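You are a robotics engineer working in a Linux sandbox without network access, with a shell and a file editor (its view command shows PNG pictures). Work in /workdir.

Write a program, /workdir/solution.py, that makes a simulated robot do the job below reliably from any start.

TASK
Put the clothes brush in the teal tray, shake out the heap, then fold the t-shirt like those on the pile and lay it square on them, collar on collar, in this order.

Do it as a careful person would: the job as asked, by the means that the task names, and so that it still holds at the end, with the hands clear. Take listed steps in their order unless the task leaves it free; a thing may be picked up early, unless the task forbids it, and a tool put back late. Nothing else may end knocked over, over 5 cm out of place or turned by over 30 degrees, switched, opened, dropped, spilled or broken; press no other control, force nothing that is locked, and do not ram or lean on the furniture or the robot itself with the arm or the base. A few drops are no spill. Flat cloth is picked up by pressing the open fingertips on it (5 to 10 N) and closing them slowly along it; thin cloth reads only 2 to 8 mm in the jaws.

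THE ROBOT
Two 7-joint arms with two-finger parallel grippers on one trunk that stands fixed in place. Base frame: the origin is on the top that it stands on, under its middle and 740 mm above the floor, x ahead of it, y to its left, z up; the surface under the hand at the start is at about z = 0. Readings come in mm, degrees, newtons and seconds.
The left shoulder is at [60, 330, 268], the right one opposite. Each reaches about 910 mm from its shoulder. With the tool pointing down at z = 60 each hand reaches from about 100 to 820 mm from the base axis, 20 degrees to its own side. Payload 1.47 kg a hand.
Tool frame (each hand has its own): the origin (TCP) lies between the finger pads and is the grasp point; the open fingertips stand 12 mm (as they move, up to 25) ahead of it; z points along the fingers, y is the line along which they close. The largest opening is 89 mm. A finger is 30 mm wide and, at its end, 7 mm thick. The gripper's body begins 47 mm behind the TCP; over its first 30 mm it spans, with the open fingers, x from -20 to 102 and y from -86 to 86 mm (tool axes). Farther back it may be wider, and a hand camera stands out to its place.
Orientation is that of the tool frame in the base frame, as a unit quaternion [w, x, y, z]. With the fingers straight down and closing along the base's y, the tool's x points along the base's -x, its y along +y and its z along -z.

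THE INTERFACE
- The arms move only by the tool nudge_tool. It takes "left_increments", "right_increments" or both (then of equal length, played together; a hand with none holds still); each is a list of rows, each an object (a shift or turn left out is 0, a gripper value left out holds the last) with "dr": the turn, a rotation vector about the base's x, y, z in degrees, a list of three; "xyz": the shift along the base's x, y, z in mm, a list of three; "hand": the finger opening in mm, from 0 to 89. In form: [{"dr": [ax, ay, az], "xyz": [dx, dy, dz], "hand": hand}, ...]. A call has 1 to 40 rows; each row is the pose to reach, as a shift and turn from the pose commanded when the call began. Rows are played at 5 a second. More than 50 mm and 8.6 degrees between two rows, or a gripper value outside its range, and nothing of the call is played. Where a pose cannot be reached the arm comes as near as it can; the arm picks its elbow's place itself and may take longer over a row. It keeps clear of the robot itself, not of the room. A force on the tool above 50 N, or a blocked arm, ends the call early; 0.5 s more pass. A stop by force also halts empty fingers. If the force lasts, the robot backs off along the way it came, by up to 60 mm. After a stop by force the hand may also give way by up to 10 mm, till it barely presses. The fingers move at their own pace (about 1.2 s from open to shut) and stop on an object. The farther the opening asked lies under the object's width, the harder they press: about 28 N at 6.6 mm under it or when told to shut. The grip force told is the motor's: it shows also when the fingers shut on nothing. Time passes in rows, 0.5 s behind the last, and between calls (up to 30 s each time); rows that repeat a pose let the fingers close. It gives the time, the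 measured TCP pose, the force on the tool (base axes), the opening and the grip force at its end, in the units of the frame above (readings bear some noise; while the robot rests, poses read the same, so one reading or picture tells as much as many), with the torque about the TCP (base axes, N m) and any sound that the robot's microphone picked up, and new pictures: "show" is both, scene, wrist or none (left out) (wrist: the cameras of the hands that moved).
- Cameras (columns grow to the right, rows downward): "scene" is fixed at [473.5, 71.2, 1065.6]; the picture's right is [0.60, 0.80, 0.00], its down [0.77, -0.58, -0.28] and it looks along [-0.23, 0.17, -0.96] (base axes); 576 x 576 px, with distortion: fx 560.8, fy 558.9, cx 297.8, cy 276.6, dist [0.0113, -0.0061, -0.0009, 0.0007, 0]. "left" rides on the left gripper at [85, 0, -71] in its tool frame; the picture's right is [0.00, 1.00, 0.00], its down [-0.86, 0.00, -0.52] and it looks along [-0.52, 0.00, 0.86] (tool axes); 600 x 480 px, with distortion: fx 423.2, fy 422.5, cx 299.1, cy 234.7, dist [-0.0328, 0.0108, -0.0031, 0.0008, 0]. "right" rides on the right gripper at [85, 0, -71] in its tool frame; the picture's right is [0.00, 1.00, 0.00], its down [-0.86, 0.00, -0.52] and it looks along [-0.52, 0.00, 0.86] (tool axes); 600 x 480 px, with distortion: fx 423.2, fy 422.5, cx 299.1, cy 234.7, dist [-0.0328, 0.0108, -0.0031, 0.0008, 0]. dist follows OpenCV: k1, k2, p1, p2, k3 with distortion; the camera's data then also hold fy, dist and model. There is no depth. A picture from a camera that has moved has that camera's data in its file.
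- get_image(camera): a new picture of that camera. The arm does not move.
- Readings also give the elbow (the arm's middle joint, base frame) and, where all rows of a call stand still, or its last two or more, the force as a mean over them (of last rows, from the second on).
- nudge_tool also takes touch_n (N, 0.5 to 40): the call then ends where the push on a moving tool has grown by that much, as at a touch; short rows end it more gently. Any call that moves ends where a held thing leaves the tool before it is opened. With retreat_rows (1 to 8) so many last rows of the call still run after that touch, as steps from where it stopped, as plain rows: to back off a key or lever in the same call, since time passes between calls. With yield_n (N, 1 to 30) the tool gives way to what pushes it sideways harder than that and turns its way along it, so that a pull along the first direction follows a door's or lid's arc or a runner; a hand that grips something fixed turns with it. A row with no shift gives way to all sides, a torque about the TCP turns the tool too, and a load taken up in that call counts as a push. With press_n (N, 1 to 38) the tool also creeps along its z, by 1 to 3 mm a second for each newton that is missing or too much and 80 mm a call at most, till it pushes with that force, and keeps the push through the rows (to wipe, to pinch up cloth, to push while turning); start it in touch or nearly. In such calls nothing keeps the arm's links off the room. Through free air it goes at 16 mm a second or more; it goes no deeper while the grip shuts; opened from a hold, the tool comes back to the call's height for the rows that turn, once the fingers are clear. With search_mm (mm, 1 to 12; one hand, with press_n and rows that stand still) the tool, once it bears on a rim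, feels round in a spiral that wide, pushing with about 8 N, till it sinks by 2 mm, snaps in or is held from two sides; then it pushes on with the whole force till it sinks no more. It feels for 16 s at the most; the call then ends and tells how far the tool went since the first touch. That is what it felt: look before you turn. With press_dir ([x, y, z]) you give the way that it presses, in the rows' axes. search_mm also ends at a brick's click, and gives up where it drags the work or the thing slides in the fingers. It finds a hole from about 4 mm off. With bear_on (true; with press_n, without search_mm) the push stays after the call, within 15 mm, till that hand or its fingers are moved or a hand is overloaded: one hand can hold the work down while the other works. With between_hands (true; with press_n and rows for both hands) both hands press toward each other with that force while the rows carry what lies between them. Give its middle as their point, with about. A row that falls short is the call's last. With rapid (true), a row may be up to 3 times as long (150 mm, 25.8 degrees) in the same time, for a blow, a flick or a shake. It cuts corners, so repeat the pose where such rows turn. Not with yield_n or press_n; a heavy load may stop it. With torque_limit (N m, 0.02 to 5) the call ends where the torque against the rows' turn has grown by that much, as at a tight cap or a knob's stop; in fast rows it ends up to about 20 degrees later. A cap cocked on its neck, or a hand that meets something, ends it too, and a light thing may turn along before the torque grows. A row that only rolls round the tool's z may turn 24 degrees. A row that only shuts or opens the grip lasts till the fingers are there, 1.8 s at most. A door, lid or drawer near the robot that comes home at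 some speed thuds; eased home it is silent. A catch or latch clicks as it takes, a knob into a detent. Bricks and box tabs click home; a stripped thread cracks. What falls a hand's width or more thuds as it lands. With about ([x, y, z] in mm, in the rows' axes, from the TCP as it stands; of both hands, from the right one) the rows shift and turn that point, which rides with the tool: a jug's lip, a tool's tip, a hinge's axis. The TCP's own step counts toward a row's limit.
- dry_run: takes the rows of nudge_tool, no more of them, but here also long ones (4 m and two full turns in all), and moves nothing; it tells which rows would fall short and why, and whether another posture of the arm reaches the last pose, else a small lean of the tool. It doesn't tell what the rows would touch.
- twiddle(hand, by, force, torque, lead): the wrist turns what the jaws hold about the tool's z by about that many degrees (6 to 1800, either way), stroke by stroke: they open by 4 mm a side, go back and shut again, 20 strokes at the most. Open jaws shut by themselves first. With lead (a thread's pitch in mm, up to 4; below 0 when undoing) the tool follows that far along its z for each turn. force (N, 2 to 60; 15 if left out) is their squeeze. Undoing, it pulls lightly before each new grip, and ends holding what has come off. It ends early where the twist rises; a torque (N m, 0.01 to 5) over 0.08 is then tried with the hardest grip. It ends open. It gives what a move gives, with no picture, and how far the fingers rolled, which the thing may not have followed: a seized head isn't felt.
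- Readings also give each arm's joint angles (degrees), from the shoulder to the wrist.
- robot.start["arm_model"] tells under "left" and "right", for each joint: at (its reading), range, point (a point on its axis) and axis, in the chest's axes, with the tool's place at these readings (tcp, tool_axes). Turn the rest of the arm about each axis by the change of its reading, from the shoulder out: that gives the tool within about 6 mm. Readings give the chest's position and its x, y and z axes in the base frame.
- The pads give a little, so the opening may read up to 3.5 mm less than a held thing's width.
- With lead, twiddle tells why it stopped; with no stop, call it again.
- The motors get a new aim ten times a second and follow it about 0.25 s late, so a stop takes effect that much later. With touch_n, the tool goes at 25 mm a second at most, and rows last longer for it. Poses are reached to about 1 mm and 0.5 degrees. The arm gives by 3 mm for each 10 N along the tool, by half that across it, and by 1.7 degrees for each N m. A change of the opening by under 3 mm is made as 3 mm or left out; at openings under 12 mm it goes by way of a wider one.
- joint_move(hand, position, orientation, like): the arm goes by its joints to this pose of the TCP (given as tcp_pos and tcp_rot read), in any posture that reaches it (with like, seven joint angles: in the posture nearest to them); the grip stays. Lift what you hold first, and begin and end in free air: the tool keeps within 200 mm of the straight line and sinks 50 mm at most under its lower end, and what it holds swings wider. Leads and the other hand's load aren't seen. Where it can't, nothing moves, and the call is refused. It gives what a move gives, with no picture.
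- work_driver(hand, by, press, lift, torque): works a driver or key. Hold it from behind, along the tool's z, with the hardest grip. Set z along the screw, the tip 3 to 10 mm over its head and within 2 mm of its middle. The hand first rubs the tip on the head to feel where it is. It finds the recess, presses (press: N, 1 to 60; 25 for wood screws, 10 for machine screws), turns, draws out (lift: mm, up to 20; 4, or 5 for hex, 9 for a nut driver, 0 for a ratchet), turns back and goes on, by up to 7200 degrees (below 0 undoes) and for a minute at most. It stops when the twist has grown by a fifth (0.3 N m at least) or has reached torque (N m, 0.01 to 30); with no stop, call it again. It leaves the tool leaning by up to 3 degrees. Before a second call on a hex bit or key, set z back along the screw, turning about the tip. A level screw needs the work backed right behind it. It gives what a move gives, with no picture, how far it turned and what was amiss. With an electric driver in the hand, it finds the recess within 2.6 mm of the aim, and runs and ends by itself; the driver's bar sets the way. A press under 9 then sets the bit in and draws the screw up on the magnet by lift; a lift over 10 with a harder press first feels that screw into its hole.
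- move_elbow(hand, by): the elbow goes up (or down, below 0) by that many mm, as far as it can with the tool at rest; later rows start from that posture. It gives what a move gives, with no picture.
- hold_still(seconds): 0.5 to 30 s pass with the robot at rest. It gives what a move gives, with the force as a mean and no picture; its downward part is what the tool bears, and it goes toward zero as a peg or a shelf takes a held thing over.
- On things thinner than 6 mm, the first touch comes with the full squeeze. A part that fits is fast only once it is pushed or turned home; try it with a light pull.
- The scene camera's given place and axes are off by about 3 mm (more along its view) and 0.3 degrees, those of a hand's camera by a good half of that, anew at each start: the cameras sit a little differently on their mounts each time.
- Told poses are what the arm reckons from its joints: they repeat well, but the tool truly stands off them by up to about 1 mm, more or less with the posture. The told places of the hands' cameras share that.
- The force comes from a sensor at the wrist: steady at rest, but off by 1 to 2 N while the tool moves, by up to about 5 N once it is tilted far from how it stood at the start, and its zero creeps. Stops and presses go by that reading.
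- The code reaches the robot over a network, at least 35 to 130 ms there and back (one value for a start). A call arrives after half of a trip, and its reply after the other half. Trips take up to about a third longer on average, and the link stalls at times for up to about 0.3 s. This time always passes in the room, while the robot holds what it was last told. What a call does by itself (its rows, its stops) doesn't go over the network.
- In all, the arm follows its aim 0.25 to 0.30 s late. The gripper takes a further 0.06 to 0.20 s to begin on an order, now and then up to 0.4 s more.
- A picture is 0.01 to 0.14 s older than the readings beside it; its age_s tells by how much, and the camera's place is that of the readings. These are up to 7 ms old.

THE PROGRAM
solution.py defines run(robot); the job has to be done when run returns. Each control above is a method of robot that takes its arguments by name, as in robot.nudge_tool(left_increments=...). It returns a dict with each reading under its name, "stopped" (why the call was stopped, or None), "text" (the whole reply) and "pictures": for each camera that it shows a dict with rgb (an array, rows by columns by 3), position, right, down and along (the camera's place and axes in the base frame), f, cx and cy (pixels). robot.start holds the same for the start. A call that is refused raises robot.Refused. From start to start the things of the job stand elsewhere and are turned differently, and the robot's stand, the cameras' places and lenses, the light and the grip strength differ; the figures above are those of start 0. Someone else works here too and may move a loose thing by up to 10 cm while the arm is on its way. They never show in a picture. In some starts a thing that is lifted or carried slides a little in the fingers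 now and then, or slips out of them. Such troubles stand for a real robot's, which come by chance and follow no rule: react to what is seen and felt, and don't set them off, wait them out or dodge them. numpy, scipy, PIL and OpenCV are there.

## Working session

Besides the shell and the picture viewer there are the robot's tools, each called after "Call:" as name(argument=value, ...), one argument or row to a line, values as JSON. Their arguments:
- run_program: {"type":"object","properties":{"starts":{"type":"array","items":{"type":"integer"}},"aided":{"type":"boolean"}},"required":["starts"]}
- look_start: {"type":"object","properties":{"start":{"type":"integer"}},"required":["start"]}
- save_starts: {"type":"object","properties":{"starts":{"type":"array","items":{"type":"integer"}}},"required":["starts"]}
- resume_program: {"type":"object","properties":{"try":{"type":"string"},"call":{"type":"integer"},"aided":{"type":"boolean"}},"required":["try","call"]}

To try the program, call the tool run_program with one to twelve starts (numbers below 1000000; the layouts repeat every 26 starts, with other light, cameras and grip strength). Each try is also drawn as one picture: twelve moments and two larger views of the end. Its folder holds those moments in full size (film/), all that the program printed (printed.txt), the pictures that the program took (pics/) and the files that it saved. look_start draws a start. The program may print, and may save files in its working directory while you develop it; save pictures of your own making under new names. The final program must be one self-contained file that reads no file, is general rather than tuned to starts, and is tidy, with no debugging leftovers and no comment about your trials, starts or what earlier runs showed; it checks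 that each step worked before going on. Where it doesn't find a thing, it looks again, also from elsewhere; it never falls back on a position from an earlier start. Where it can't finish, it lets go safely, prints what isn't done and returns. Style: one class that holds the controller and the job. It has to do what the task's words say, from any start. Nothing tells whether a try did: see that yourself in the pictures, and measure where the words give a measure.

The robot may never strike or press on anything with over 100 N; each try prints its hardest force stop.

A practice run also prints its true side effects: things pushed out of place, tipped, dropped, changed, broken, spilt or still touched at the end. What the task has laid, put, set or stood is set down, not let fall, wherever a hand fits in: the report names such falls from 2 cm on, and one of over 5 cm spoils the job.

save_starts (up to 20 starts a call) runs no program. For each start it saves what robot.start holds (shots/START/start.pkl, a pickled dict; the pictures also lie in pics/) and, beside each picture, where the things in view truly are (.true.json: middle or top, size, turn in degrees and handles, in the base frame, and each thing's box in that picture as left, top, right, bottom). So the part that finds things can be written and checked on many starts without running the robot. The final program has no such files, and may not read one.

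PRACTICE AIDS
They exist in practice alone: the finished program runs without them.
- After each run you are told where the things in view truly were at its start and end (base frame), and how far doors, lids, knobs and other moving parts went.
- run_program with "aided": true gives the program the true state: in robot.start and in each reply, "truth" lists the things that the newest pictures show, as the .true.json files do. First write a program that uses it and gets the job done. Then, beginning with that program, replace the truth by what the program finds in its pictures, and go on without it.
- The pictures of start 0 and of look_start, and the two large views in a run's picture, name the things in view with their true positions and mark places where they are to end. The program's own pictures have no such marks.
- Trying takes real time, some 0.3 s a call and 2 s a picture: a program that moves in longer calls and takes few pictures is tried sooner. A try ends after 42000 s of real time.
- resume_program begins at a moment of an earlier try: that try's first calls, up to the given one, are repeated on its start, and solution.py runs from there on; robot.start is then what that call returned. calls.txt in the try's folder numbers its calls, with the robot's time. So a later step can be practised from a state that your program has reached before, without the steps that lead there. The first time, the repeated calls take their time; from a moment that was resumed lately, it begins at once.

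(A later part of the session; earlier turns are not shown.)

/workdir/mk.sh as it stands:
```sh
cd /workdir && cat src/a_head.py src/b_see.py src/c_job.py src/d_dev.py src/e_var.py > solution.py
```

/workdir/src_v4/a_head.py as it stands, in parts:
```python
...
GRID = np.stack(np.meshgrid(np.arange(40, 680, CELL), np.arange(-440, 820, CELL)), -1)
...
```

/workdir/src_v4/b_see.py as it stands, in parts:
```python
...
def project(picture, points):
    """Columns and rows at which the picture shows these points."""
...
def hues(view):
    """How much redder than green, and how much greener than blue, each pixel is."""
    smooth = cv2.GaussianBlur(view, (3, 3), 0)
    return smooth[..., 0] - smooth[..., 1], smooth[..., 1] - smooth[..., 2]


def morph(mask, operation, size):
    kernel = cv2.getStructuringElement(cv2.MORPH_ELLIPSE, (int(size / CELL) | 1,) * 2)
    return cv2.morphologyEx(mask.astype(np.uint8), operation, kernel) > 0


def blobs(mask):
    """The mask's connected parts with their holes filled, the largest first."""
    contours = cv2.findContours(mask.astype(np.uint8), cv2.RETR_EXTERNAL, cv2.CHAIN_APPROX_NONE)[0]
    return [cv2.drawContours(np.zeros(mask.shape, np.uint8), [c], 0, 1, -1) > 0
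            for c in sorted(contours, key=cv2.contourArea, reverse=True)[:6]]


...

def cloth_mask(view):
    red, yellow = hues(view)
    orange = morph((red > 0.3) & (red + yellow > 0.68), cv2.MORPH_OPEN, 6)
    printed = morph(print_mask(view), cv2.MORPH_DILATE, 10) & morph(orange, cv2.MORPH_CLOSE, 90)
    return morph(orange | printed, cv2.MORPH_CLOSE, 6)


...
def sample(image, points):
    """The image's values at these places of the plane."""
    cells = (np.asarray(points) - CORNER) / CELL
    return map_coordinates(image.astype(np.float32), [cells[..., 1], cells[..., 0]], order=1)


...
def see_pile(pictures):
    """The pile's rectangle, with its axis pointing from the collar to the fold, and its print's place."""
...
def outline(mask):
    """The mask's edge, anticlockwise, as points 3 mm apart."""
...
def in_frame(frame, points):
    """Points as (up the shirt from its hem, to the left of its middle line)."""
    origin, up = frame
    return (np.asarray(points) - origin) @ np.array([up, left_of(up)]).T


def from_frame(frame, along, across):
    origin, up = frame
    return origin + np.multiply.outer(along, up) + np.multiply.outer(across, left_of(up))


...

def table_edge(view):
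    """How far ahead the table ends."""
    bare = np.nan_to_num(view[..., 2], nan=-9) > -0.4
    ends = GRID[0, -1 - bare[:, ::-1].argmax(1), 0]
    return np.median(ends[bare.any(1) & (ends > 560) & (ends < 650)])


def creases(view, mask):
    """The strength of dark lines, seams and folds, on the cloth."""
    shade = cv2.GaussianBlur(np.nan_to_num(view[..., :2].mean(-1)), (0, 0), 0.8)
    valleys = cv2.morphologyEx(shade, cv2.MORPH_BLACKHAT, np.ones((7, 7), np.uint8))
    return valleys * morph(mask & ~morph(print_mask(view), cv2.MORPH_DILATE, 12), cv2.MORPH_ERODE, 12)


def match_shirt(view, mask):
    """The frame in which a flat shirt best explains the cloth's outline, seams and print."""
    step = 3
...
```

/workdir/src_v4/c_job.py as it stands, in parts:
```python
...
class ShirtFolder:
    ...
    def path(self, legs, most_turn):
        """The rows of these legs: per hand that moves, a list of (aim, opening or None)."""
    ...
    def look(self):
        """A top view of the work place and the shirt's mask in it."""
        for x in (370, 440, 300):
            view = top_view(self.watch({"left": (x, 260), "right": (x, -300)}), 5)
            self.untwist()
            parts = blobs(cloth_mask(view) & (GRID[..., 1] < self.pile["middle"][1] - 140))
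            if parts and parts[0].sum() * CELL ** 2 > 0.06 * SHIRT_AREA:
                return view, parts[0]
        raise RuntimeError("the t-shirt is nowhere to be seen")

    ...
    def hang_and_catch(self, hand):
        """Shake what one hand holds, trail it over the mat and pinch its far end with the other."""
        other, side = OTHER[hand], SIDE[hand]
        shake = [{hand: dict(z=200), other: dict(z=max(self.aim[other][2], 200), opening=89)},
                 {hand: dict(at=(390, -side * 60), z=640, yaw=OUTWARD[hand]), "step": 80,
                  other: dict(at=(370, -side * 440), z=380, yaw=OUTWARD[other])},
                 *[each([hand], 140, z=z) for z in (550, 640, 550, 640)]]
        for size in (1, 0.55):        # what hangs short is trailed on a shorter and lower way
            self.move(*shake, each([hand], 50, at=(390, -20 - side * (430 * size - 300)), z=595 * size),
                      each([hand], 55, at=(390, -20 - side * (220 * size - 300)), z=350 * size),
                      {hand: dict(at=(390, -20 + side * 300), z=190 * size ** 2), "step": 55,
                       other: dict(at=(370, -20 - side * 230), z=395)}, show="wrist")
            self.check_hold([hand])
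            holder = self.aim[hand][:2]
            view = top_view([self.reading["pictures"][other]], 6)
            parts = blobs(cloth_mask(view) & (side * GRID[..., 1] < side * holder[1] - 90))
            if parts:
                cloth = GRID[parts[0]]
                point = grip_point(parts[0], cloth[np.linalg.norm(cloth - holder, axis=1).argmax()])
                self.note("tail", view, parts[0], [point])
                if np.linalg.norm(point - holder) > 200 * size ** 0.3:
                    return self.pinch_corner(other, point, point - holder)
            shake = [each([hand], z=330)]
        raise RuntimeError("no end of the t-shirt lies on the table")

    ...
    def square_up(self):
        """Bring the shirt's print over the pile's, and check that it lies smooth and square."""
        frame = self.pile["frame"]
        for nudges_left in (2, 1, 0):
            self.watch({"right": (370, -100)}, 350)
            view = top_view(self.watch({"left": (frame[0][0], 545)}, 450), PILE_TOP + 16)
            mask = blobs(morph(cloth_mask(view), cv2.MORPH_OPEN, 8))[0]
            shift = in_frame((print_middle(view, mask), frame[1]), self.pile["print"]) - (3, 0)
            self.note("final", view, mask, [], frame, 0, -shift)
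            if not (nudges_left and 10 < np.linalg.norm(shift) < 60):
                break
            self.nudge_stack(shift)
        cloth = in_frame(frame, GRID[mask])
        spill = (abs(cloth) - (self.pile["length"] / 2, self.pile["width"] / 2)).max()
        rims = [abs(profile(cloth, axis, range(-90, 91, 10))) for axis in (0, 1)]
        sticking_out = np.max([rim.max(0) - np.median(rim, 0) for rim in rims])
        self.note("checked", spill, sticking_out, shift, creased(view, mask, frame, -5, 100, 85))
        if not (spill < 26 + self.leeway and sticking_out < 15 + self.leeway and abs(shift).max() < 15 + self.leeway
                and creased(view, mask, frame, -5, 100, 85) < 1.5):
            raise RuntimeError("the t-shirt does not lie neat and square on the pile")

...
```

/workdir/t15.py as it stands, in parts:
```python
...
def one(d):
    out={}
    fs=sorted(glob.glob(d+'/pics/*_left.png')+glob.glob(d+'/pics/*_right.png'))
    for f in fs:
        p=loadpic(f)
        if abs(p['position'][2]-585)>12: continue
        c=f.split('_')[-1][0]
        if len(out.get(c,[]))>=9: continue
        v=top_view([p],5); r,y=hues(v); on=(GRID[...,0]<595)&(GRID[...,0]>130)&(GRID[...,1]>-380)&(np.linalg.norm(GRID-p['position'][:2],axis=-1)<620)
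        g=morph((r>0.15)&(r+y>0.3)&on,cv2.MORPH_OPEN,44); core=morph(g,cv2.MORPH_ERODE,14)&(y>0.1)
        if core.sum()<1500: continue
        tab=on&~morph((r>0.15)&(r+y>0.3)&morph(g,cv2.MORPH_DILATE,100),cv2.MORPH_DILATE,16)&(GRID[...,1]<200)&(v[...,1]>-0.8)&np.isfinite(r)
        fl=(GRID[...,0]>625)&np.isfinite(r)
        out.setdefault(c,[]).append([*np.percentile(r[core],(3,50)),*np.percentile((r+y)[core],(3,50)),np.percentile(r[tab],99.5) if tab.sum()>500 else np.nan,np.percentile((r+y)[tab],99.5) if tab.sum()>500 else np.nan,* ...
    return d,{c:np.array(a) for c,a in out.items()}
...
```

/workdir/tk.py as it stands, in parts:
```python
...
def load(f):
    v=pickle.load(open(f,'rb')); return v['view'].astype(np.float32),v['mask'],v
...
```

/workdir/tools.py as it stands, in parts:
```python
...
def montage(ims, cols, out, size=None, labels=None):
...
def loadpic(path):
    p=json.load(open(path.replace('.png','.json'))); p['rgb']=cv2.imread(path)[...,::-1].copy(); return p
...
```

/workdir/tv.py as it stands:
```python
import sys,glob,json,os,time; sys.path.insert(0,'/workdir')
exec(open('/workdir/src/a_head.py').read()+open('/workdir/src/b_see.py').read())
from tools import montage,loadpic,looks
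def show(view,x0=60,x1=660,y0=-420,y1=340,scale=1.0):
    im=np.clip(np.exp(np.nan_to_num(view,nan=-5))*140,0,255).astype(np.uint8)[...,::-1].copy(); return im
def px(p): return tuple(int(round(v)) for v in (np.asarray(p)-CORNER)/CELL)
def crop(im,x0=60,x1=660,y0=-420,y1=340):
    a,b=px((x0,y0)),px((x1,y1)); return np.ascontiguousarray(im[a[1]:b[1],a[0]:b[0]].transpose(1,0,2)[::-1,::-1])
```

```bash
cd /workdir && python3 t11.py 5 1.0 first runs/013_*; grep -E ' landed| down| scooped' runs/013_start{40,45,58,60}/log.txt | sed 's/runs.013_start//; s/.log.txt//' | cut -c1-120 | tail -22
```

```text
40 0 pileoff [-1.  0.] 0.0 ext [-126. -112.] [110. 110.] print [-7. -8.] | mid [ 5. 10.] top 93.0 box [[-103, 110], [-114, -84], [93, -105], [110, 106]] hem [[-112, -71], [-110, 100]] neck [-113.   11.]
41 0 pileoff [7. 3.] 0.0 ext [-110. -108.] [126. 114.] print [-15.   2.] | mid [12.  5.] top 93.0 box [[-106, 113], [-104, -78], [105, -103], [109, 107]] hem [[-63, -26], [-94, 67]] neck [-107.   13.]
42 0 pileoff [ 2. -0.] -0.7 ext [-115. -114.] [118. 110.] print [-19.  -0.] | mid [7. 2.] top 94.0 box [[109, 97], [-102, 108], [-106, -95], [106, -106]] hem [[-71, -69], [-98, 60]] neck [-110.    5.]
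44 0 pileoff [ 3. -2.] -1.5 ext [-115. -112.] [120. 114.] print [-9.  8.] | mid [9. 4.] top 89.0 box [[-108, 113], [-97, -91], [111, -103], [110, 107]] hem [[-91, -42], [-116, 83]] neck [-110.   10.]
45 0 pileoff [ 2. -1.] -1.0 ext [-121. -109.] [116. 105.] print [-27.  -2.] | mid [ 5. -0.] top 90.0 box [[108, 105], [-108, 96], [-104, -99], [110, -101]] hem [[-100, -50], [-94, 51]] neck [-111.    1.]
46 0 pileoff [4. 1.] -1.2 ext [-112. -104.] [127. 112.] print [-2. -2.] | mid [17.  2.] top 89.0 box [[119, 104], [-101, 95], [-83, -107], [117, -105]] hem [[-80, -62], [-66, 74]] neck [-103.   -9.]
58 0 pileoff [2. 0.] -1.8 ext [-128. -109.] [118. 111.] print [-31.  -5.] | mid [6. 0.] top 86.0 box [[107, 96], [-111, 96], [-115, -90], [114, -100]] hem [[-78, -50], [-103, 74]] neck [-117.   -6.]
60 0 pileoff [ 3. -1.] -1.8 ext [-110. -114.] [125. 106.] print [-10.  -3.] | mid [17. -4.] top 92.0 box [[118, 86], [-93, 103], [-97, -97], [114, -104]] hem [[-78, -51], [-67, 56]] neck [-103.   11.]
63 0 pileoff [0. 2.] -3.0 ext [-121. -104.] [116. 127.] print [-16.   4.] | mid [3. 9.] top 92.0 box [[-106, 120], [-114, -84], [94, -106], [113, 97]] hem [[-93, -32], [-114, 84]] neck [-115.   17.]
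40:#58 153/4572 landed | l [534,50,13] o3.0 Fz0.4 r [157,79,12] o3.0 Fz0.9
40:#63 165/4862 landed | l [159,-67,12] o3.7 Fz1.4 r [524,-14,19] o4.1 Fz0.3
40:#68 179/5342 landed | l [603,87,20] o3.0 Fz0.4 r [602,-61,20] o4.8 Fz1.1
40:#73 192/5685 scooped | l [431,80,10] o8.1 Fz7.9 r [437,-72,8] o8.1 Fz4.8
40:#78 203/6267 down | l [495,530,85] o7.0 Fz1.0 r [489,377,93] o7.8 Fz-0.4
45:#58 145/4600 landed | l [526,28,13] o3.9 Fz0.6 r [156,74,12] o3.1 Fz0.9
45:#63 157/4865 landed | l [159,-69,13] o3.1 Fz0.6 r [523,-23,18] o2.3 Fz0.5
45:#68 172/5375 landed | l [603,78,20] o3.5 Fz0.1 r [608,-69,19] o3.1 Fz0.5
45:#73 184/5680 scooped | l [424,78,9] o8.2 Fz3.5 r [429,-77,9] o8.6 Fz6.7
45:#78 196/6257 down | l [419,531,86] o7.4 Fz0.3 r [417,374,91] o7.4 Fz-0.6
58:#93 234/7127 landed | l [540,45,13] o3.5 Fz0.9 r [165,84,12] o3.2 Fz0.2
58:#99 249/7398 landed | l [156,-66,12] o2.8 Fz-0.1 r [531,-20,18] o4.0 Fz0.3
58:#105 263/7690 landed | l [607,83,19] o3.2 Fz0.1 r [605,-68,19] o4.5 Fz0.1
58:#110 275/7848 scooped | l [426,84,11] o7.5 Fz8.0 r [426,-68,9] o9.5 Fz6.0
58:#115 285/8365 down | l [442,529,87] o7.2 Fz0.5 r [459,376,93] o8.8 Fz-0.9
60:#55 144/4320 landed | l [506,-8,12] o3.2 Fz0.8 r [163,71,13] o3.2 Fz1.2
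60:#60 156/4623 landed | l [169,-66,12] o2.9 Fz0.5 r [547,-12,18] o3.6 Fz1.0
60:#66 172/5040 landed | l [609,75,20] o3.2 Fz0.2 r [613,-73,19] o3.6 Fz0.2
60:#71 184/5439 scooped | l [432,73,10] o8.0 Fz8.9 r [441,-83,9] o8.0 Fz3.9
60:#76 195/5980 down | l [464,526,85] o7.6 Fz0.9 r [470,368,92] o7.6 Fz-0.6
```

View /workdir/tmp/m.png

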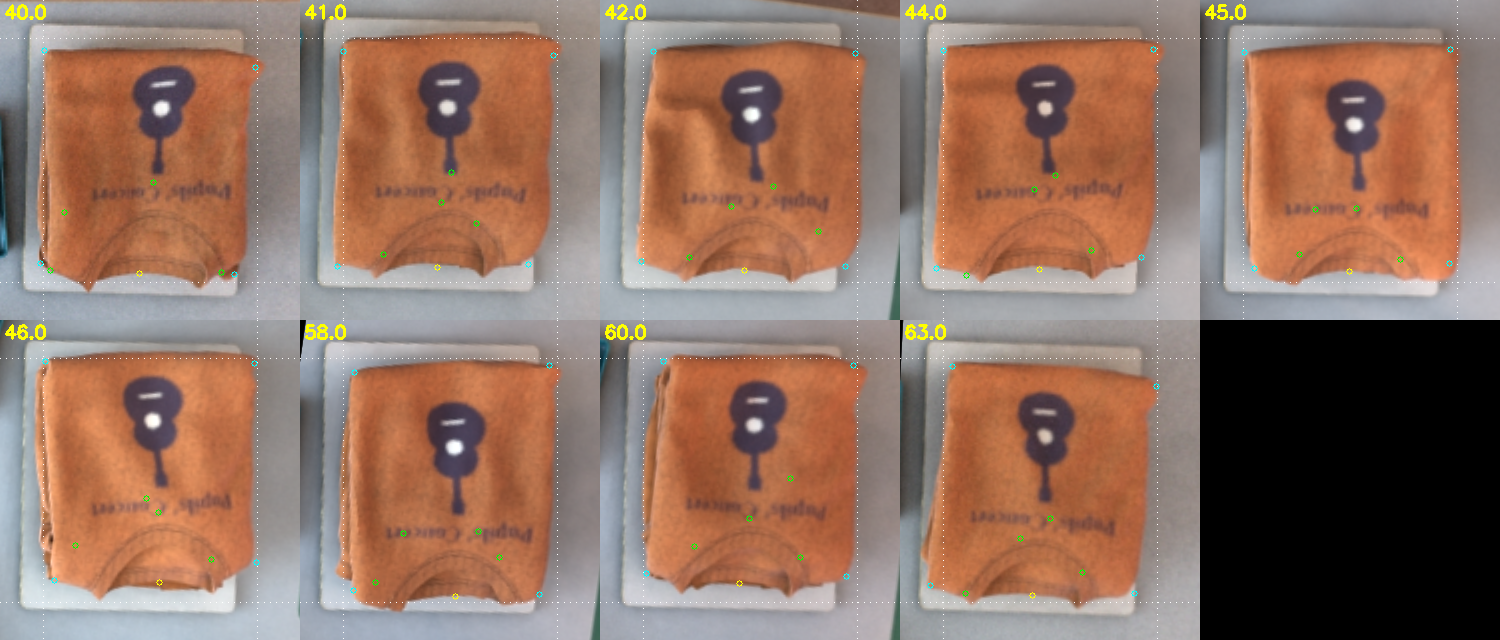

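```bash
cd /workdir && python3 - <<'E'
import glob,ast,re
for d in sorted(glob.glob('runs/012_*')+glob.glob('runs/013_*')):
    out=[]
    for l in open(d+'/truth.txt'):
        n,what,rest=l.split(' ',2)
        if what in('open?','side','packet','final'):
            T=[t for t in ast.literal_eval(rest) if 'top_z' in t]
            if T: out.append((what,int(T[0]['top_z']),int(T[0]['centre'][2]),[int(c[2]) for c in T[0]['corners']]))
    if not any(o[0]=='final' for o in out): continue
    k=[i for i,o in enumerate(out) if o[0]=='final'][0]
    print(d[5:].replace('start',''),*['%s %d/%d'%o[:3] for o in out[k-4:k+2] if o[0]!='open?' or o is out[k-4]], out[k][3])
E
```

```text
012_21 open? 22/4 side 30/5 side 39/7 packet 44/13 final 84/64 [64, 49, 63, 60]
012_22 open? 24/4 side 33/5 side 35/7 packet 36/12 final 84/63 final 86/61 [70, 79, 63, 58]
012_23 open? 33/4 side 33/5 side 38/7 packet 38/12 final 89/64 final 87/63 [73, 50, 61, 71]
012_27 open? 24/3 side 33/5 side 34/7 packet 36/12 final 86/64 final 83/63 [77, 48, 54, 70]
012_28 open? 27/3 side 33/5 side 35/7 packet 37/12 final 82/63 final 81/62 [62, 70, 57, 64]
012_29 open? 25/4 side 31/5 side 35/7 packet 53/13 final 84/63 final 83/62 [64, 64, 59, 63]
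012_30 open? 24/3 side 31/5 side 36/7 packet 37/12 final 82/62 final 81/61 [75, 47, 62, 58]
012_31 open? 23/4 side 25/5 side 30/7 packet 36/12 final 84/63 final 92/63 [67, 59, 60, 58]
012_33 open? 24/4 side 32/5 side 37/7 packet 39/12 final 86/64 final 87/63 [68, 74, 65, 61]
012_35 open? 24/4 side 24/5 side 29/7 packet 42/12 final 86/64 final 85/62 [67, 64, 58, 54]
012_37 open? 22/4 side 28/5 side 30/7 packet 37/12 final 82/63 final 86/62 [69, 44, 71, 73]
012_39 open? 23/3 side 23/5 side 48/7 packet 41/12 final 87/64 final 87/62 [69, 78, 63, 64]
013_40 open? 27/4 side 32/6 side 32/7 packet 41/12 final 93/67 final 92/66 [61, 66, 81, 70]
013_41 open? 23/3 side 33/5 side 37/7 packet 36/12 final 93/67 final 91/65 [71, 58, 68, 73]
013_42 open? 29/3 side 35/5 side 36/7 packet 39/12 final 94/67 final 93/65 [79, 64, 56, 69]
013_44 open? 26/3 side 34/5 side 38/7 packet 36/11 final 89/65 final 88/64 [66, 61, 70, 77]
013_45 open? 30/4 side 30/6 side 34/7 packet 35/12 final 90/66 final 92/65 [71, 71, 73, 67]
013_46 open? 22/3 side 35/5 side 43/7 packet 37/12 final 89/66 [69, 61, 50, 71]
013_58 open? 25/4 side 26/5 side 31/7 packet 38/12 final 86/64 final 91/63 [75, 68, 63, 69]
013_60 open? 20/3 side 20/5 side 39/7 packet 40/12 final 92/67 final 92/66 [81, 59, 59, 71]
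013_63 open? 24/4 side 27/5 side 38/7 packet 38/12 final 92/66 final 91/65 [66, 55, 63, 82]
```

```bash
cd /workdir && cat t12.py | head -20; python3 t12.py 7 0.62 'side|tuck|packet' runs/013_*
```

```text
"""side/packet views in the shirt's frame, with the truth"""
from tv import *
import pickle,re
def local(view,fr,k,lo,hi):
    a,b=np.meshgrid(np.arange(hi,lo,-1/k),np.arange(150,-150,-1/k),indexing='ij'); P=from_frame(fr,a,b)
    im=np.dstack([sample(np.nan_to_num(view[...,c],nan=-5),P) for c in range(3)]); return np.clip(np.exp(im)*170,0,255).astype(np.uint8)[...,::-1].copy()
ims=[];lab=[]; k=float(sys.argv[2]); what=sys.argv[3]; lo,hi=(210,520) if what=='packet' else (-30,520)
for d in sys.argv[4:]:
    vs=[v for v in (pickle.load(open(f,'rb')) for f in sorted(glob.glob(d+'/v*.pkl'))) if re.match(what,v['what'])]
    for v in vs[-1:]:
        fr=[r for r in v['rest'] if isinstance(r,tuple)][0]; T=[t for t in v['truth'] if 'corners' in t]
        im=local(v['view'].astype(np.float32),fr,k,lo,hi)
        for s in (1,-1): im[::6,int(k*(150+s*107))]=255
        print(d.split('start')[-1],fr[0].round(),round(heading(fr[1])),end=' ')
        for t in T:
            c=in_frame(fr,np.array(t['corners'])[:,:2]); oc=in_frame(fr,np.array(t['own_corners'])[:,:2]); nk=in_frame(fr,t['neck'][:2])
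            print('top',t['top_z'],'box',c.round().astype(int).tolist(),'hem',oc[:2].round().astype(int).tolist(),'neck',nk.round(),end='')
            for q,col in [(x,(255,255,0)) for x in c]+[(x,(0,255,0)) for x in oc]+[(nk,(0,255,255))]: cv2.circle(im,(int(k*(150-q[1])),int(k*(hi-q[0]))),3,col,1)
        print(); ims.append(im); lab.append(d.split('start')[-1])
montage(ims,int(sys.argv[1]),'tmp/m.png',labels=lab)
40 [144.   6.] 0 top 41.0 box [[488, 103], [263, 104], [264, -109], [501, -90]] hem [[495, -61], [488, 67]] neck [470.  10.]
41 [148.   2.] 1 top 36.0 box [[492, 101], [257, 107], [258, -109], [491, -100]] hem [[493, -47], [490, 45]] neck [468.   9.]
42 [145.  -4.] 1 top 39.0 box [[493, 95], [259, 103], [261, -112], [503, -102]] hem [[497, -56], [488, 40]] neck [472.  -1.]
44 [145.   2.] -1 top 36.0 box [[496, 102], [254, 107], [256, -107], [497, -97]] hem [[490, -57], [493, 41]] neck [470.  10.]
45 [148.   1.] 1 top 35.0 box [[496, 91], [255, 106], [250, -104], [479, -101]] hem [[482, -46], [491, 54]] neck [464.   1.]
46 [149.  -0.] -1 top 37.0 box [[489, 106], [254, 107], [263, -109], [496, -92]] hem [[492, -51], [491, 61]] neck [467.   1.]
58 [147.  10.] 0 top 38.0 box [[474, 95], [253, 106], [248, -102], [489, -96]] hem [[484, -51], [480, 47]] neck [466. -10.]
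60 [152.  -0.] 1 top 40.0 box [[487, 97], [250, 91], [263, -109], [494, -91]] hem [[481, -47], [491, 38]] neck [473.  10.]
63 [151.  -7.] -1 top 38.0 box [[491, 99], [254, 101], [264, -110], [495, -83]] hem [[491, -46], [489, 34]] neck [471.  -3.]
```

```bash
cd /workdir && cp tmp/m.png tmp/m1.png && python3 t12.py 9 0.62 'side|tuck' runs/013_* >/dev/null && cp tmp/m.png tmp/m2.png && python3 t12.py 9 0.62 packet runs/013_* > /dev/null && python3 -c "
import cv2,numpy as np
cv2.imwrite('tmp/m.png',np.vstack([cv2.imread('tmp/m2.png'),cv2.imread('tmp/m.png')]))"
```

```text
(no output)
```

View /workdir/tmp/m.png

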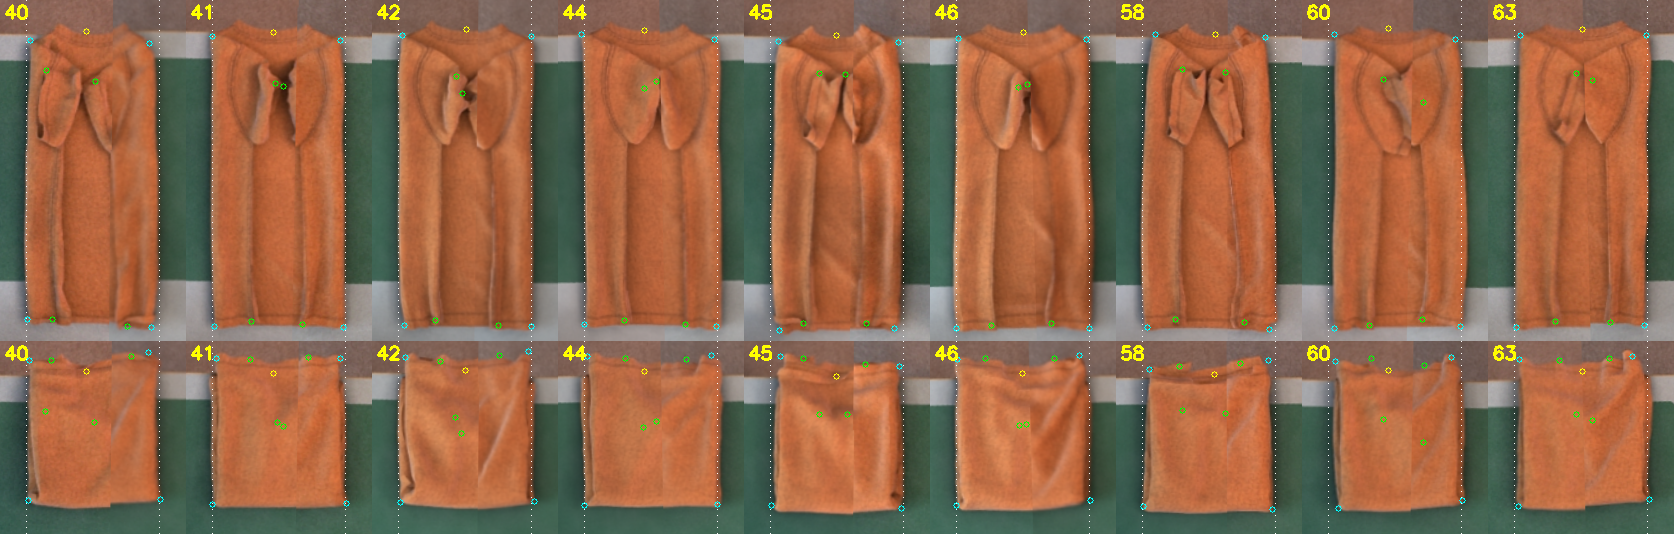

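```bash
cd /workdir && cat > t16.py <<'E'
"""sleeve region after each side fold"""
from tv import *
import pickle,re
def local(view,fr,k,lo,hi):
    a,b=np.meshgrid(np.arange(hi,lo,-1/k),np.arange(120,-120,-1/k),indexing='ij'); P=from_frame(fr,a,b)
    im=np.dstack([sample(np.nan_to_num(view[...,c],nan=-5),P) for c in range(3)]); return np.clip(np.exp(im)*170,0,255).astype(np.uint8)[...,::-1].copy()
ims=[];lab=[]
for d in sys.argv[2:]:
    vs=[v for v in (pickle.load(open(f,'rb')) for f in sorted(glob.glob(d+'/v*.pkl'))) if v['what']=='side']
    if len(vs)<2: continue
    pair_=[local(v['view'].astype(np.float32),[r for r in v['rest'] if isinstance(r,tuple)][0],0.62,250,450) for v in vs[-2:]]
    ims.append(np.vstack(pair_)); lab.append(d[5:].replace('start',''))
montage(ims,int(sys.argv[1]),'tmp/m.png',labels=lab)
E
python3 t16.py 11 runs/012_* runs/013_*
```

```text
(no output)
```

View /workdir/tmp/m.png

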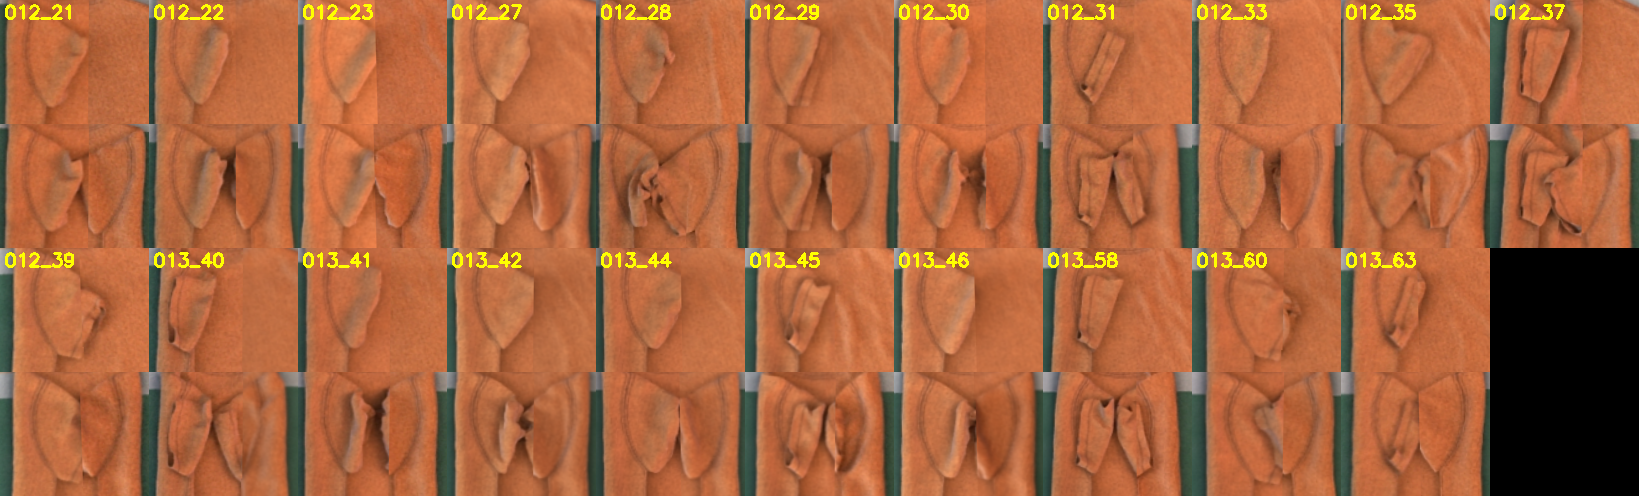

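```bash
cd /workdir && cat > t17.py <<'E'
"""slanted last look of the right camera at the stack"""
from tv import *
ims=[];lab=[]
for d in sys.argv[2:]:
    fs=[f for f in sorted(glob.glob(d+'/pics/*_right.png')) if abs(json.load(open(f[:-3]+'json'))['position'][2]-445)<8 and abs(json.load(open(f[:-3]+'json'))['position'][1]+185)<8]
    if not fs: continue
    p=loadpic(fs[-1]); pile=see_pile([loadpic(d+'/pics/'+sorted(f for f in os.listdir(d+'/pics') if f.endswith('left.png'))[1])])
    u,v=project(p,np.r_[pile['middle'],50]); u,v=int(u),int(v)
    im=p['rgb'][max(v-65,0):v+65,max(u-100,0):u+100][::-1,::-1,::-1]
    ims.append(cv2.resize(np.clip(im*1.3,0,255).astype(np.uint8),None,fx=2.6,fy=2.6,interpolation=cv2.INTER_CUBIC)); lab.append(d[5:].replace('start',''))
montage(ims,int(sys.argv[1]),'tmp/m.png',labels=lab)
E
python3 t17.py 3 runs/013_start{40,41,42,45,58,60} runs/012_start{28,30,35}
```

```text
(no output)
```

View /workdir/tmp/m.png

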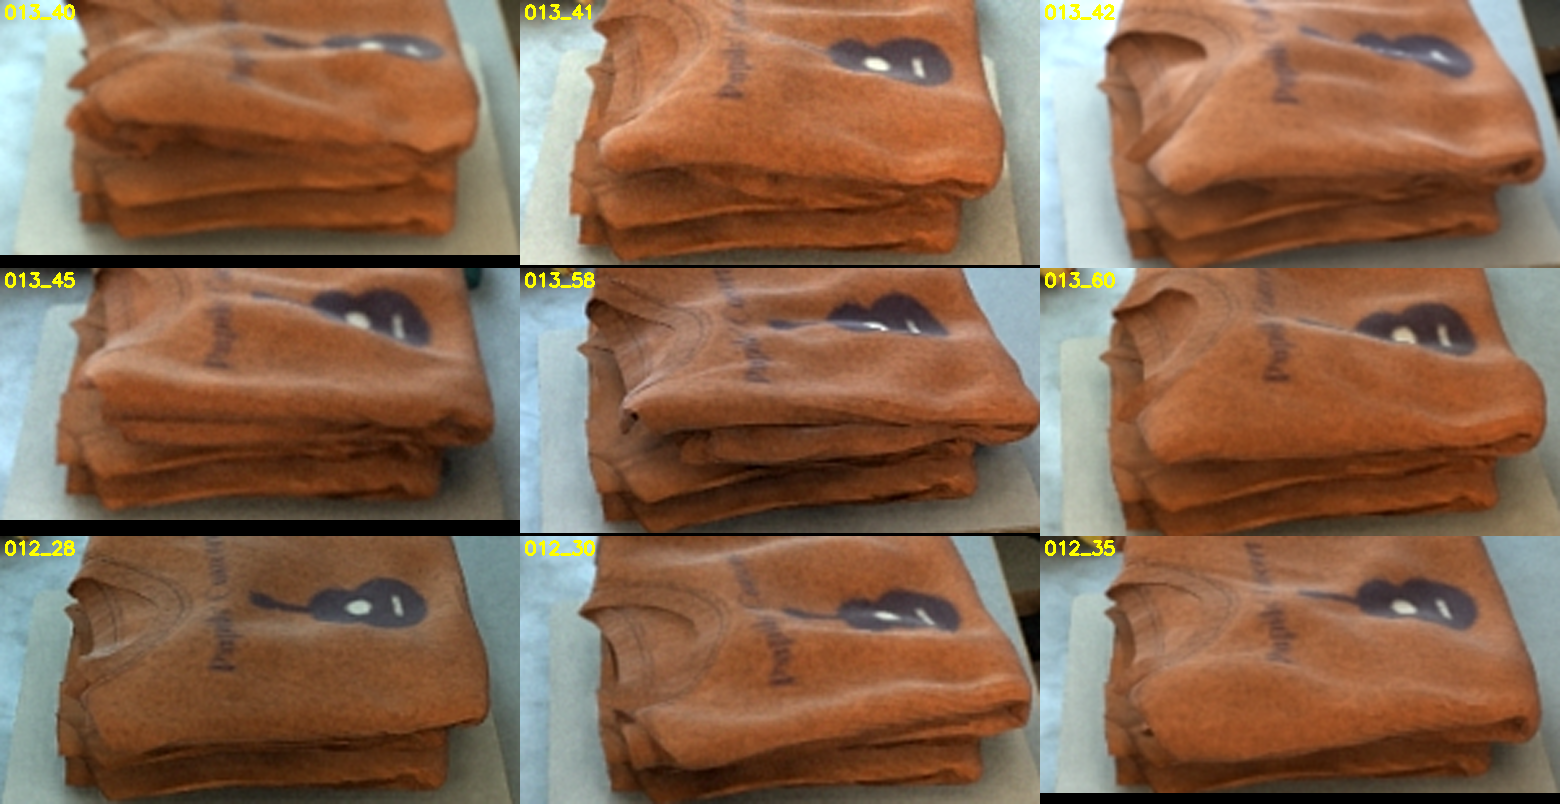

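```bash
cd /workdir && cat > tmp/a.py <<'E'
import sys; sys.path.insert(0,'/workdir')
from tv import *
ims=[];lab=[]
for s in ('013_start41','013_start58','013_start44','012_start35'):
    L=[int(l.split()[0][1:]) for l in open(f'runs/{s}/log.txt') if ' landed ' in l]
    for n,c in ((L[0],'l'),(L[1],'r')):
        for k in (-1,0,1):
            im=cv2.imread(f'runs/{s}/f{n+k:03d}_{c}.jpg'); im=im[130:440,140:460]
            ims.append(cv2.resize(np.clip(im*1.25,0,255).astype(np.uint8),(260,252))); lab.append(f'{s[-2:]}{c} {n+k}')
montage(ims,6,'tmp/m.png',labels=lab)
E
python3 tmp/a.py
```

```text
(no output)
```

View /workdir/tmp/m.png

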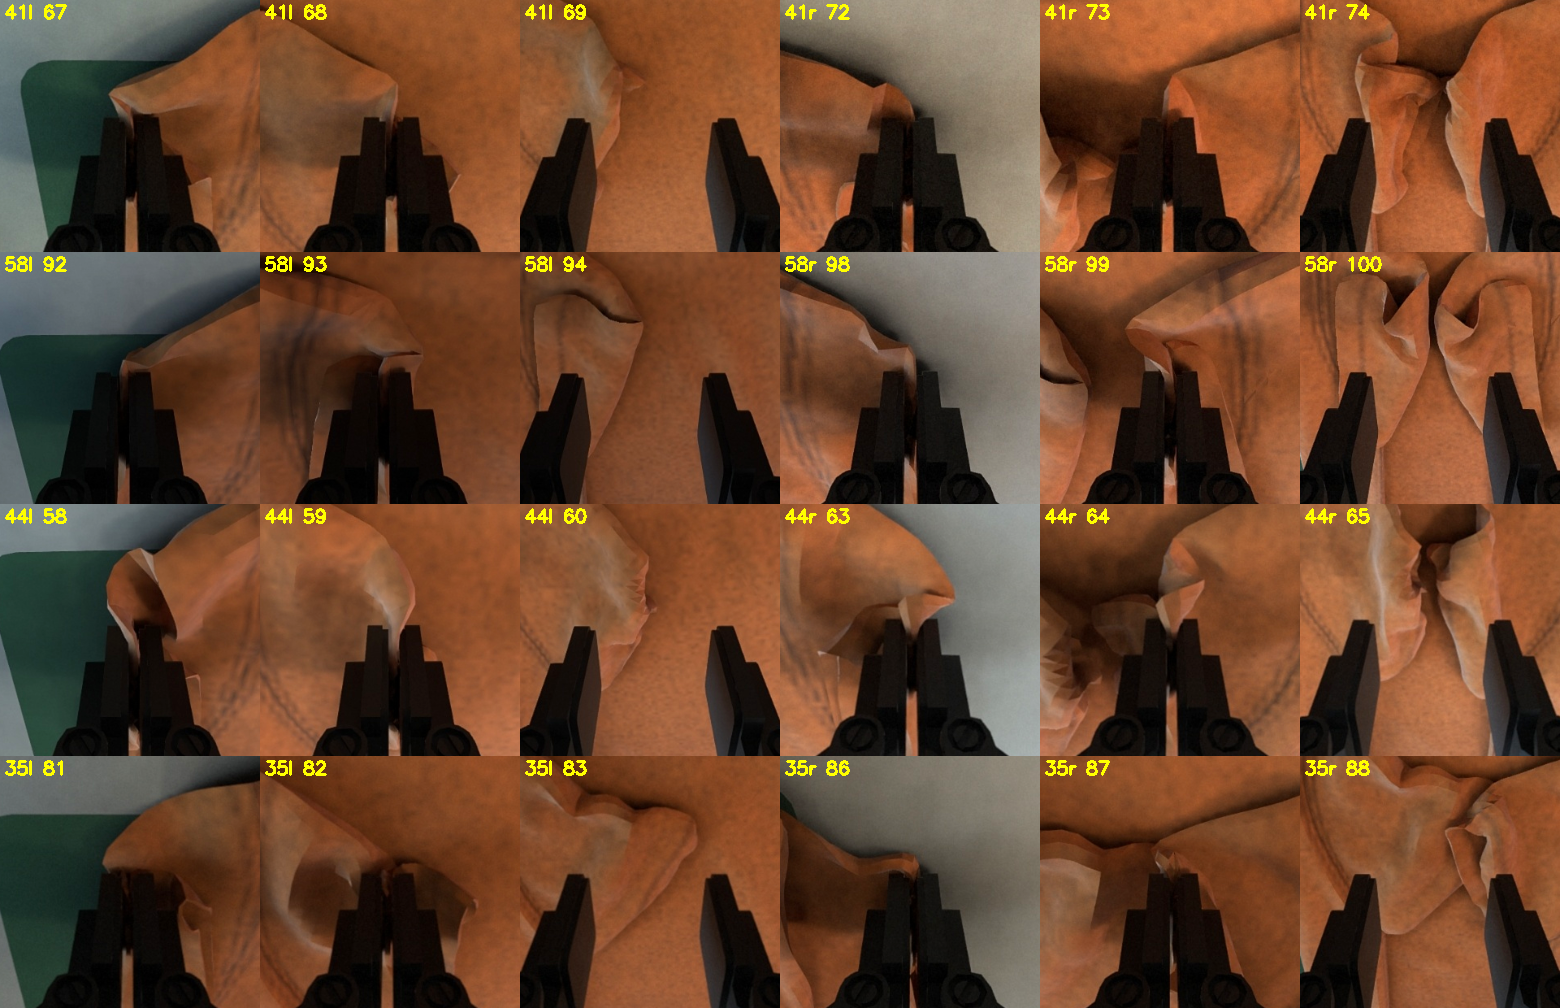

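```bash
cd /workdir && python3 - <<'E'
def rep(a,b,n=1):
    global s
    assert s.count(a)==n,(s.count(a),a)
    s=s.replace(a,b)
p='src/b_see.py'; s=open(p).read()
old=s[s.index('def table_edge('):s.index('def creases(')]
s=s.replace(old,'')
rep('''def cloth_mask(view):
    red, yellow = hues(view)
    orange = morph((red > 0.3) & (red + yellow > 0.68), cv2.MORPH_OPEN, 6)
''','''def table_edge(view):
    """How far ahead the table ends."""
    bare = np.nan_to_num(view[..., 2], nan=-9) > -0.4
    ends = GRID[0, -1 - bare[:, ::-1].argmax(1), 0]
    ends = ends[bare.any(1) & (ends > 560) & (ends < 650)]
    return np.median(ends) if len(ends) else 560


def cloth_mask(view, pale=False):
    """Orange cloth with its print. Pale takes in what daylight bleaches, but also wood on the table."""
    red, yellow = hues(view)
    orange = (red > 0.3) & (red + yellow > 0.68)
    if pale:
        orange |= (red > 0.22) & (red + yellow > 0.42) & (GRID[..., 0] < table_edge(view) - 6)
    orange = morph(orange, cv2.MORPH_OPEN, 6)
''')
open(p,'w').write(s)
p='src/c_job.py'; s=open(p).read()
rep('blobs(cloth_mask(view) & (GRID[..., 1] < self.pile','blobs(cloth_mask(view, pale=True) & (GRID[..., 1] < self.pile')
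rep('blobs(cloth_mask(view) & (side *','blobs(cloth_mask(view, pale=True) & (side *')
rep('self.pile["print"]) - (3, 0)','self.pile["print"]) - (10, 0)')
rep('if not (nudges_left and 10 < np.linalg.norm(shift) < 60):','if not (nudges_left and 7 < np.linalg.norm(shift) < 60):')
open(p,'w').write(s)
E
cat > tmp/a.py <<'E'
import sys; sys.path.insert(0,'/workdir')
from tv import *
import pickle
R=[];ims=[];lab=[]
for f in sorted(glob.glob('runs/01[23]_*/v*.pkl')):
    v=pickle.load(open(f,'rb'))
    if v['what']=='final': continue
    view=v['view'].astype(np.float32); m0=v['mask']
    B=[b for b in blobs(cloth_mask(view,True)&(GRID[...,1]<300)) if (b&m0).any()]
    if v['what']=='tail': B=[B[0]&(GRID[...,1]<=GRID[m0][:,1].max())&(GRID[...,1]>=GRID[m0][:,1].min())]
    m=B[0]; d=cv2.distanceTransform((~m0).astype(np.uint8),cv2.DIST_L2,3)*2
    R.append((d[m].max(),(m.sum()-m0.sum())*4/len(outline(m0))/3,table_edge(view),v['what'],f))
R.sort(reverse=True)
for w in ('state','tail','side','packet'):
    A=np.array([r[:3] for r in R if r[3]==w]); print(w,len(A),'far',np.percentile(A[:,0],(50,90,100)).round(1),'mean growth',np.percentile(A[:,1],(10,50,90)).round(1),'edge',np.percentile(A[:,2],(0,50,100)))
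for r in R[:8]+[r for r in R if r[3] in('side','packet')][:4]:
    v=pickle.load(open(r[4],'rb')); view=v['view'].astype(np.float32); im=show(view); m=cloth_mask(view,True); im[m&~v['mask']&(GRID[...,1]<300)]=(255,255,0)
    ims.append(crop(im)); lab.append(r[4][9:-4].replace('start','')+' '+r[3])
montage(ims,4,'tmp/m.png',labels=lab)
E
python3 tmp/a.py
```

```text
state 123 far [ 4.6 18.7 92.5] mean growth [1.3 1.5 4. ] edge [604. 608. 612.]
tail 66 far [ 7.4 16.6 51.6] mean growth [1.2 1.6 2.4] edge [602. 608. 614.]
side 44 far [3.8 4.6 5.7] mean growth [1.3 1.6 1.8] edge [604. 608. 612.]
packet 22 far [ 7.6 11.4 15.3] mean growth [1.2 1.5 2.2] edge [604. 608. 612.]
```

View /workdir/tmp/m.png

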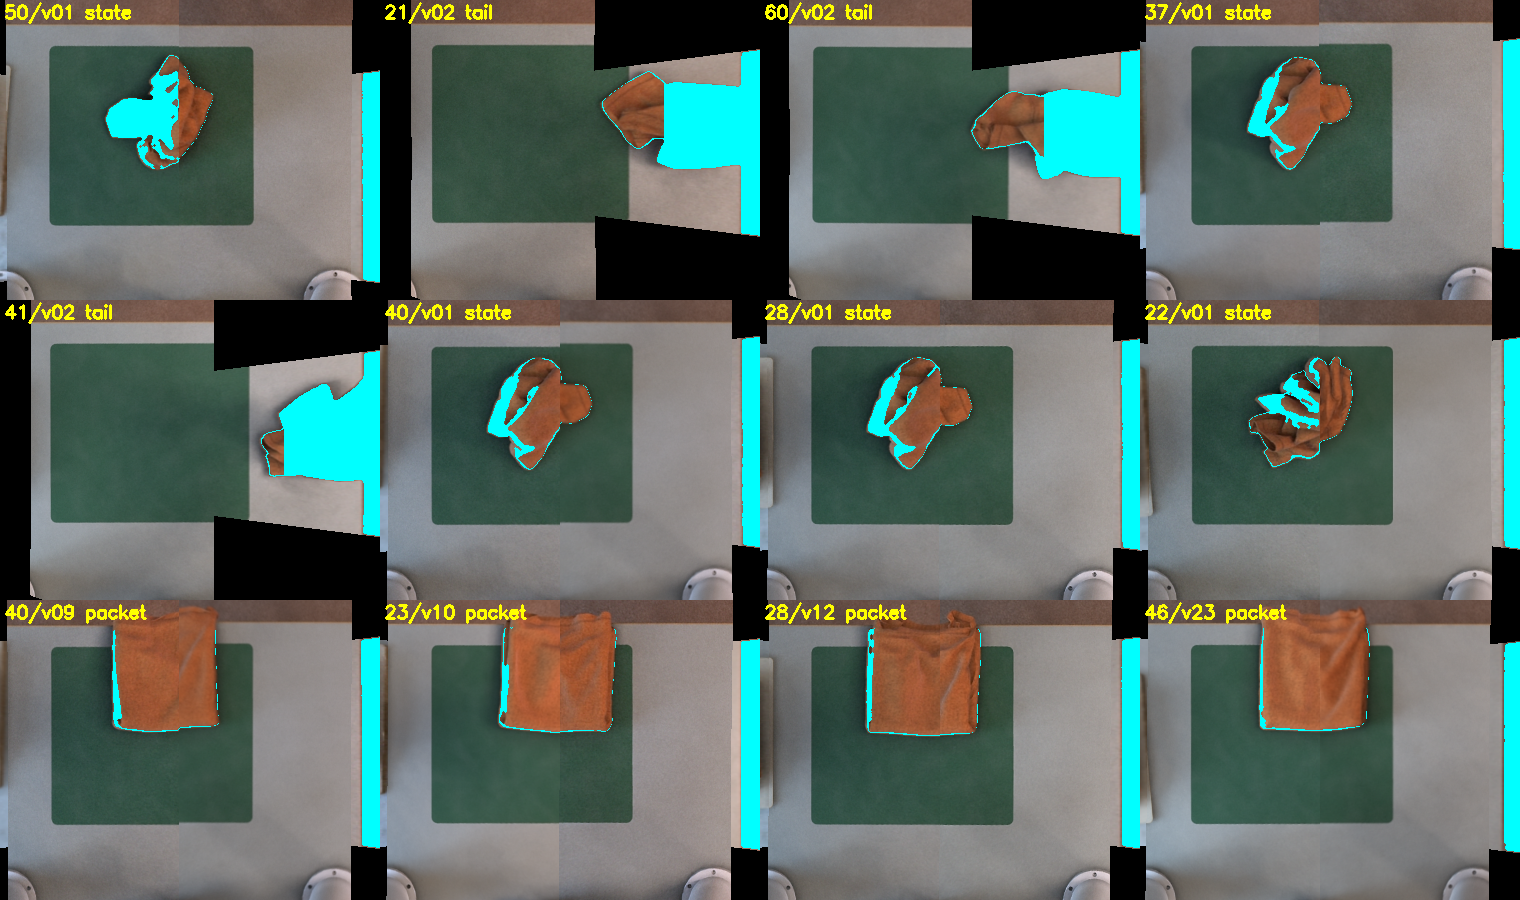

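```bash
cd /workdir && python3 - <<'E'
p='src/b_see.py'; s=open(p).read()
a='''        orange |= (red > 0.22) & (red + yellow > 0.42) & (GRID[..., 0] < table_edge(view) - 6)
'''
b='''        on_table = (GRID[..., 0] < table_edge(view) - 6) & (GRID[..., 1] > -365)
        orange |= (red > 0.22) & (red + yellow > 0.42) & on_table
'''
assert a in s; open(p,'w').write(s.replace(a,b))
E
cat > tmp/a.py <<'E'
import sys; sys.path.insert(0,'/workdir')
from tv import *
import pickle
R=[];ims=[];lab=[];F=[]
for f in sorted(glob.glob('runs/01[23]_*/v*.pkl')):
    v=pickle.load(open(f,'rb')); view=v['view'].astype(np.float32); m0=v['mask']
    if v['what']=='final':
        m=blobs(morph(cloth_mask(view,True),cv2.MORPH_OPEN,8))[0]; fr=v['pile']['frame']; a,b=in_frame(fr,GRID[m0]),in_frame(fr,GRID[m])
        R.append([*(b.min(0)-a.min(0)),*(b.max(0)-a.max(0)),table_edge(view)])
    else:
        B=blobs(cloth_mask(view,True)&(GRID[...,1]<290)); F.append((max([b.sum()*4 for b in B if not (b&m0).any()],default=0),v['what'],f))
print(np.percentile(R,(0,10,50,90,100),axis=0).round()); print(sorted(F,reverse=True)[:6])
E
python3 tmp/a.py
```

```text
[[ -4.  -4.   0.   1. 576.]
 [ -4.  -2.   2.   2. 580.]
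 [ -2.  -2.   2.   2. 584.]
 [ -2.  -2.   2.   4. 588.]
 [  0.  -0.   2.  10. 594.]]
[(np.int64(1016), 'tail', 'runs/012_start23/v02.pkl'), (np.int64(896), 'tail', 'runs/013_start40/v02.pkl'), (np.int64(480), 'tail', 'runs/012_start37/v02.pkl'), (np.int64(360), 'tail', 'runs/012_start28/v02.pkl'), (np.int64(308), 'tail', 'runs/013_start63/v03.pkl'), (np.int64(216), 'tail', 'runs/013_start50/v02.pkl')]
```

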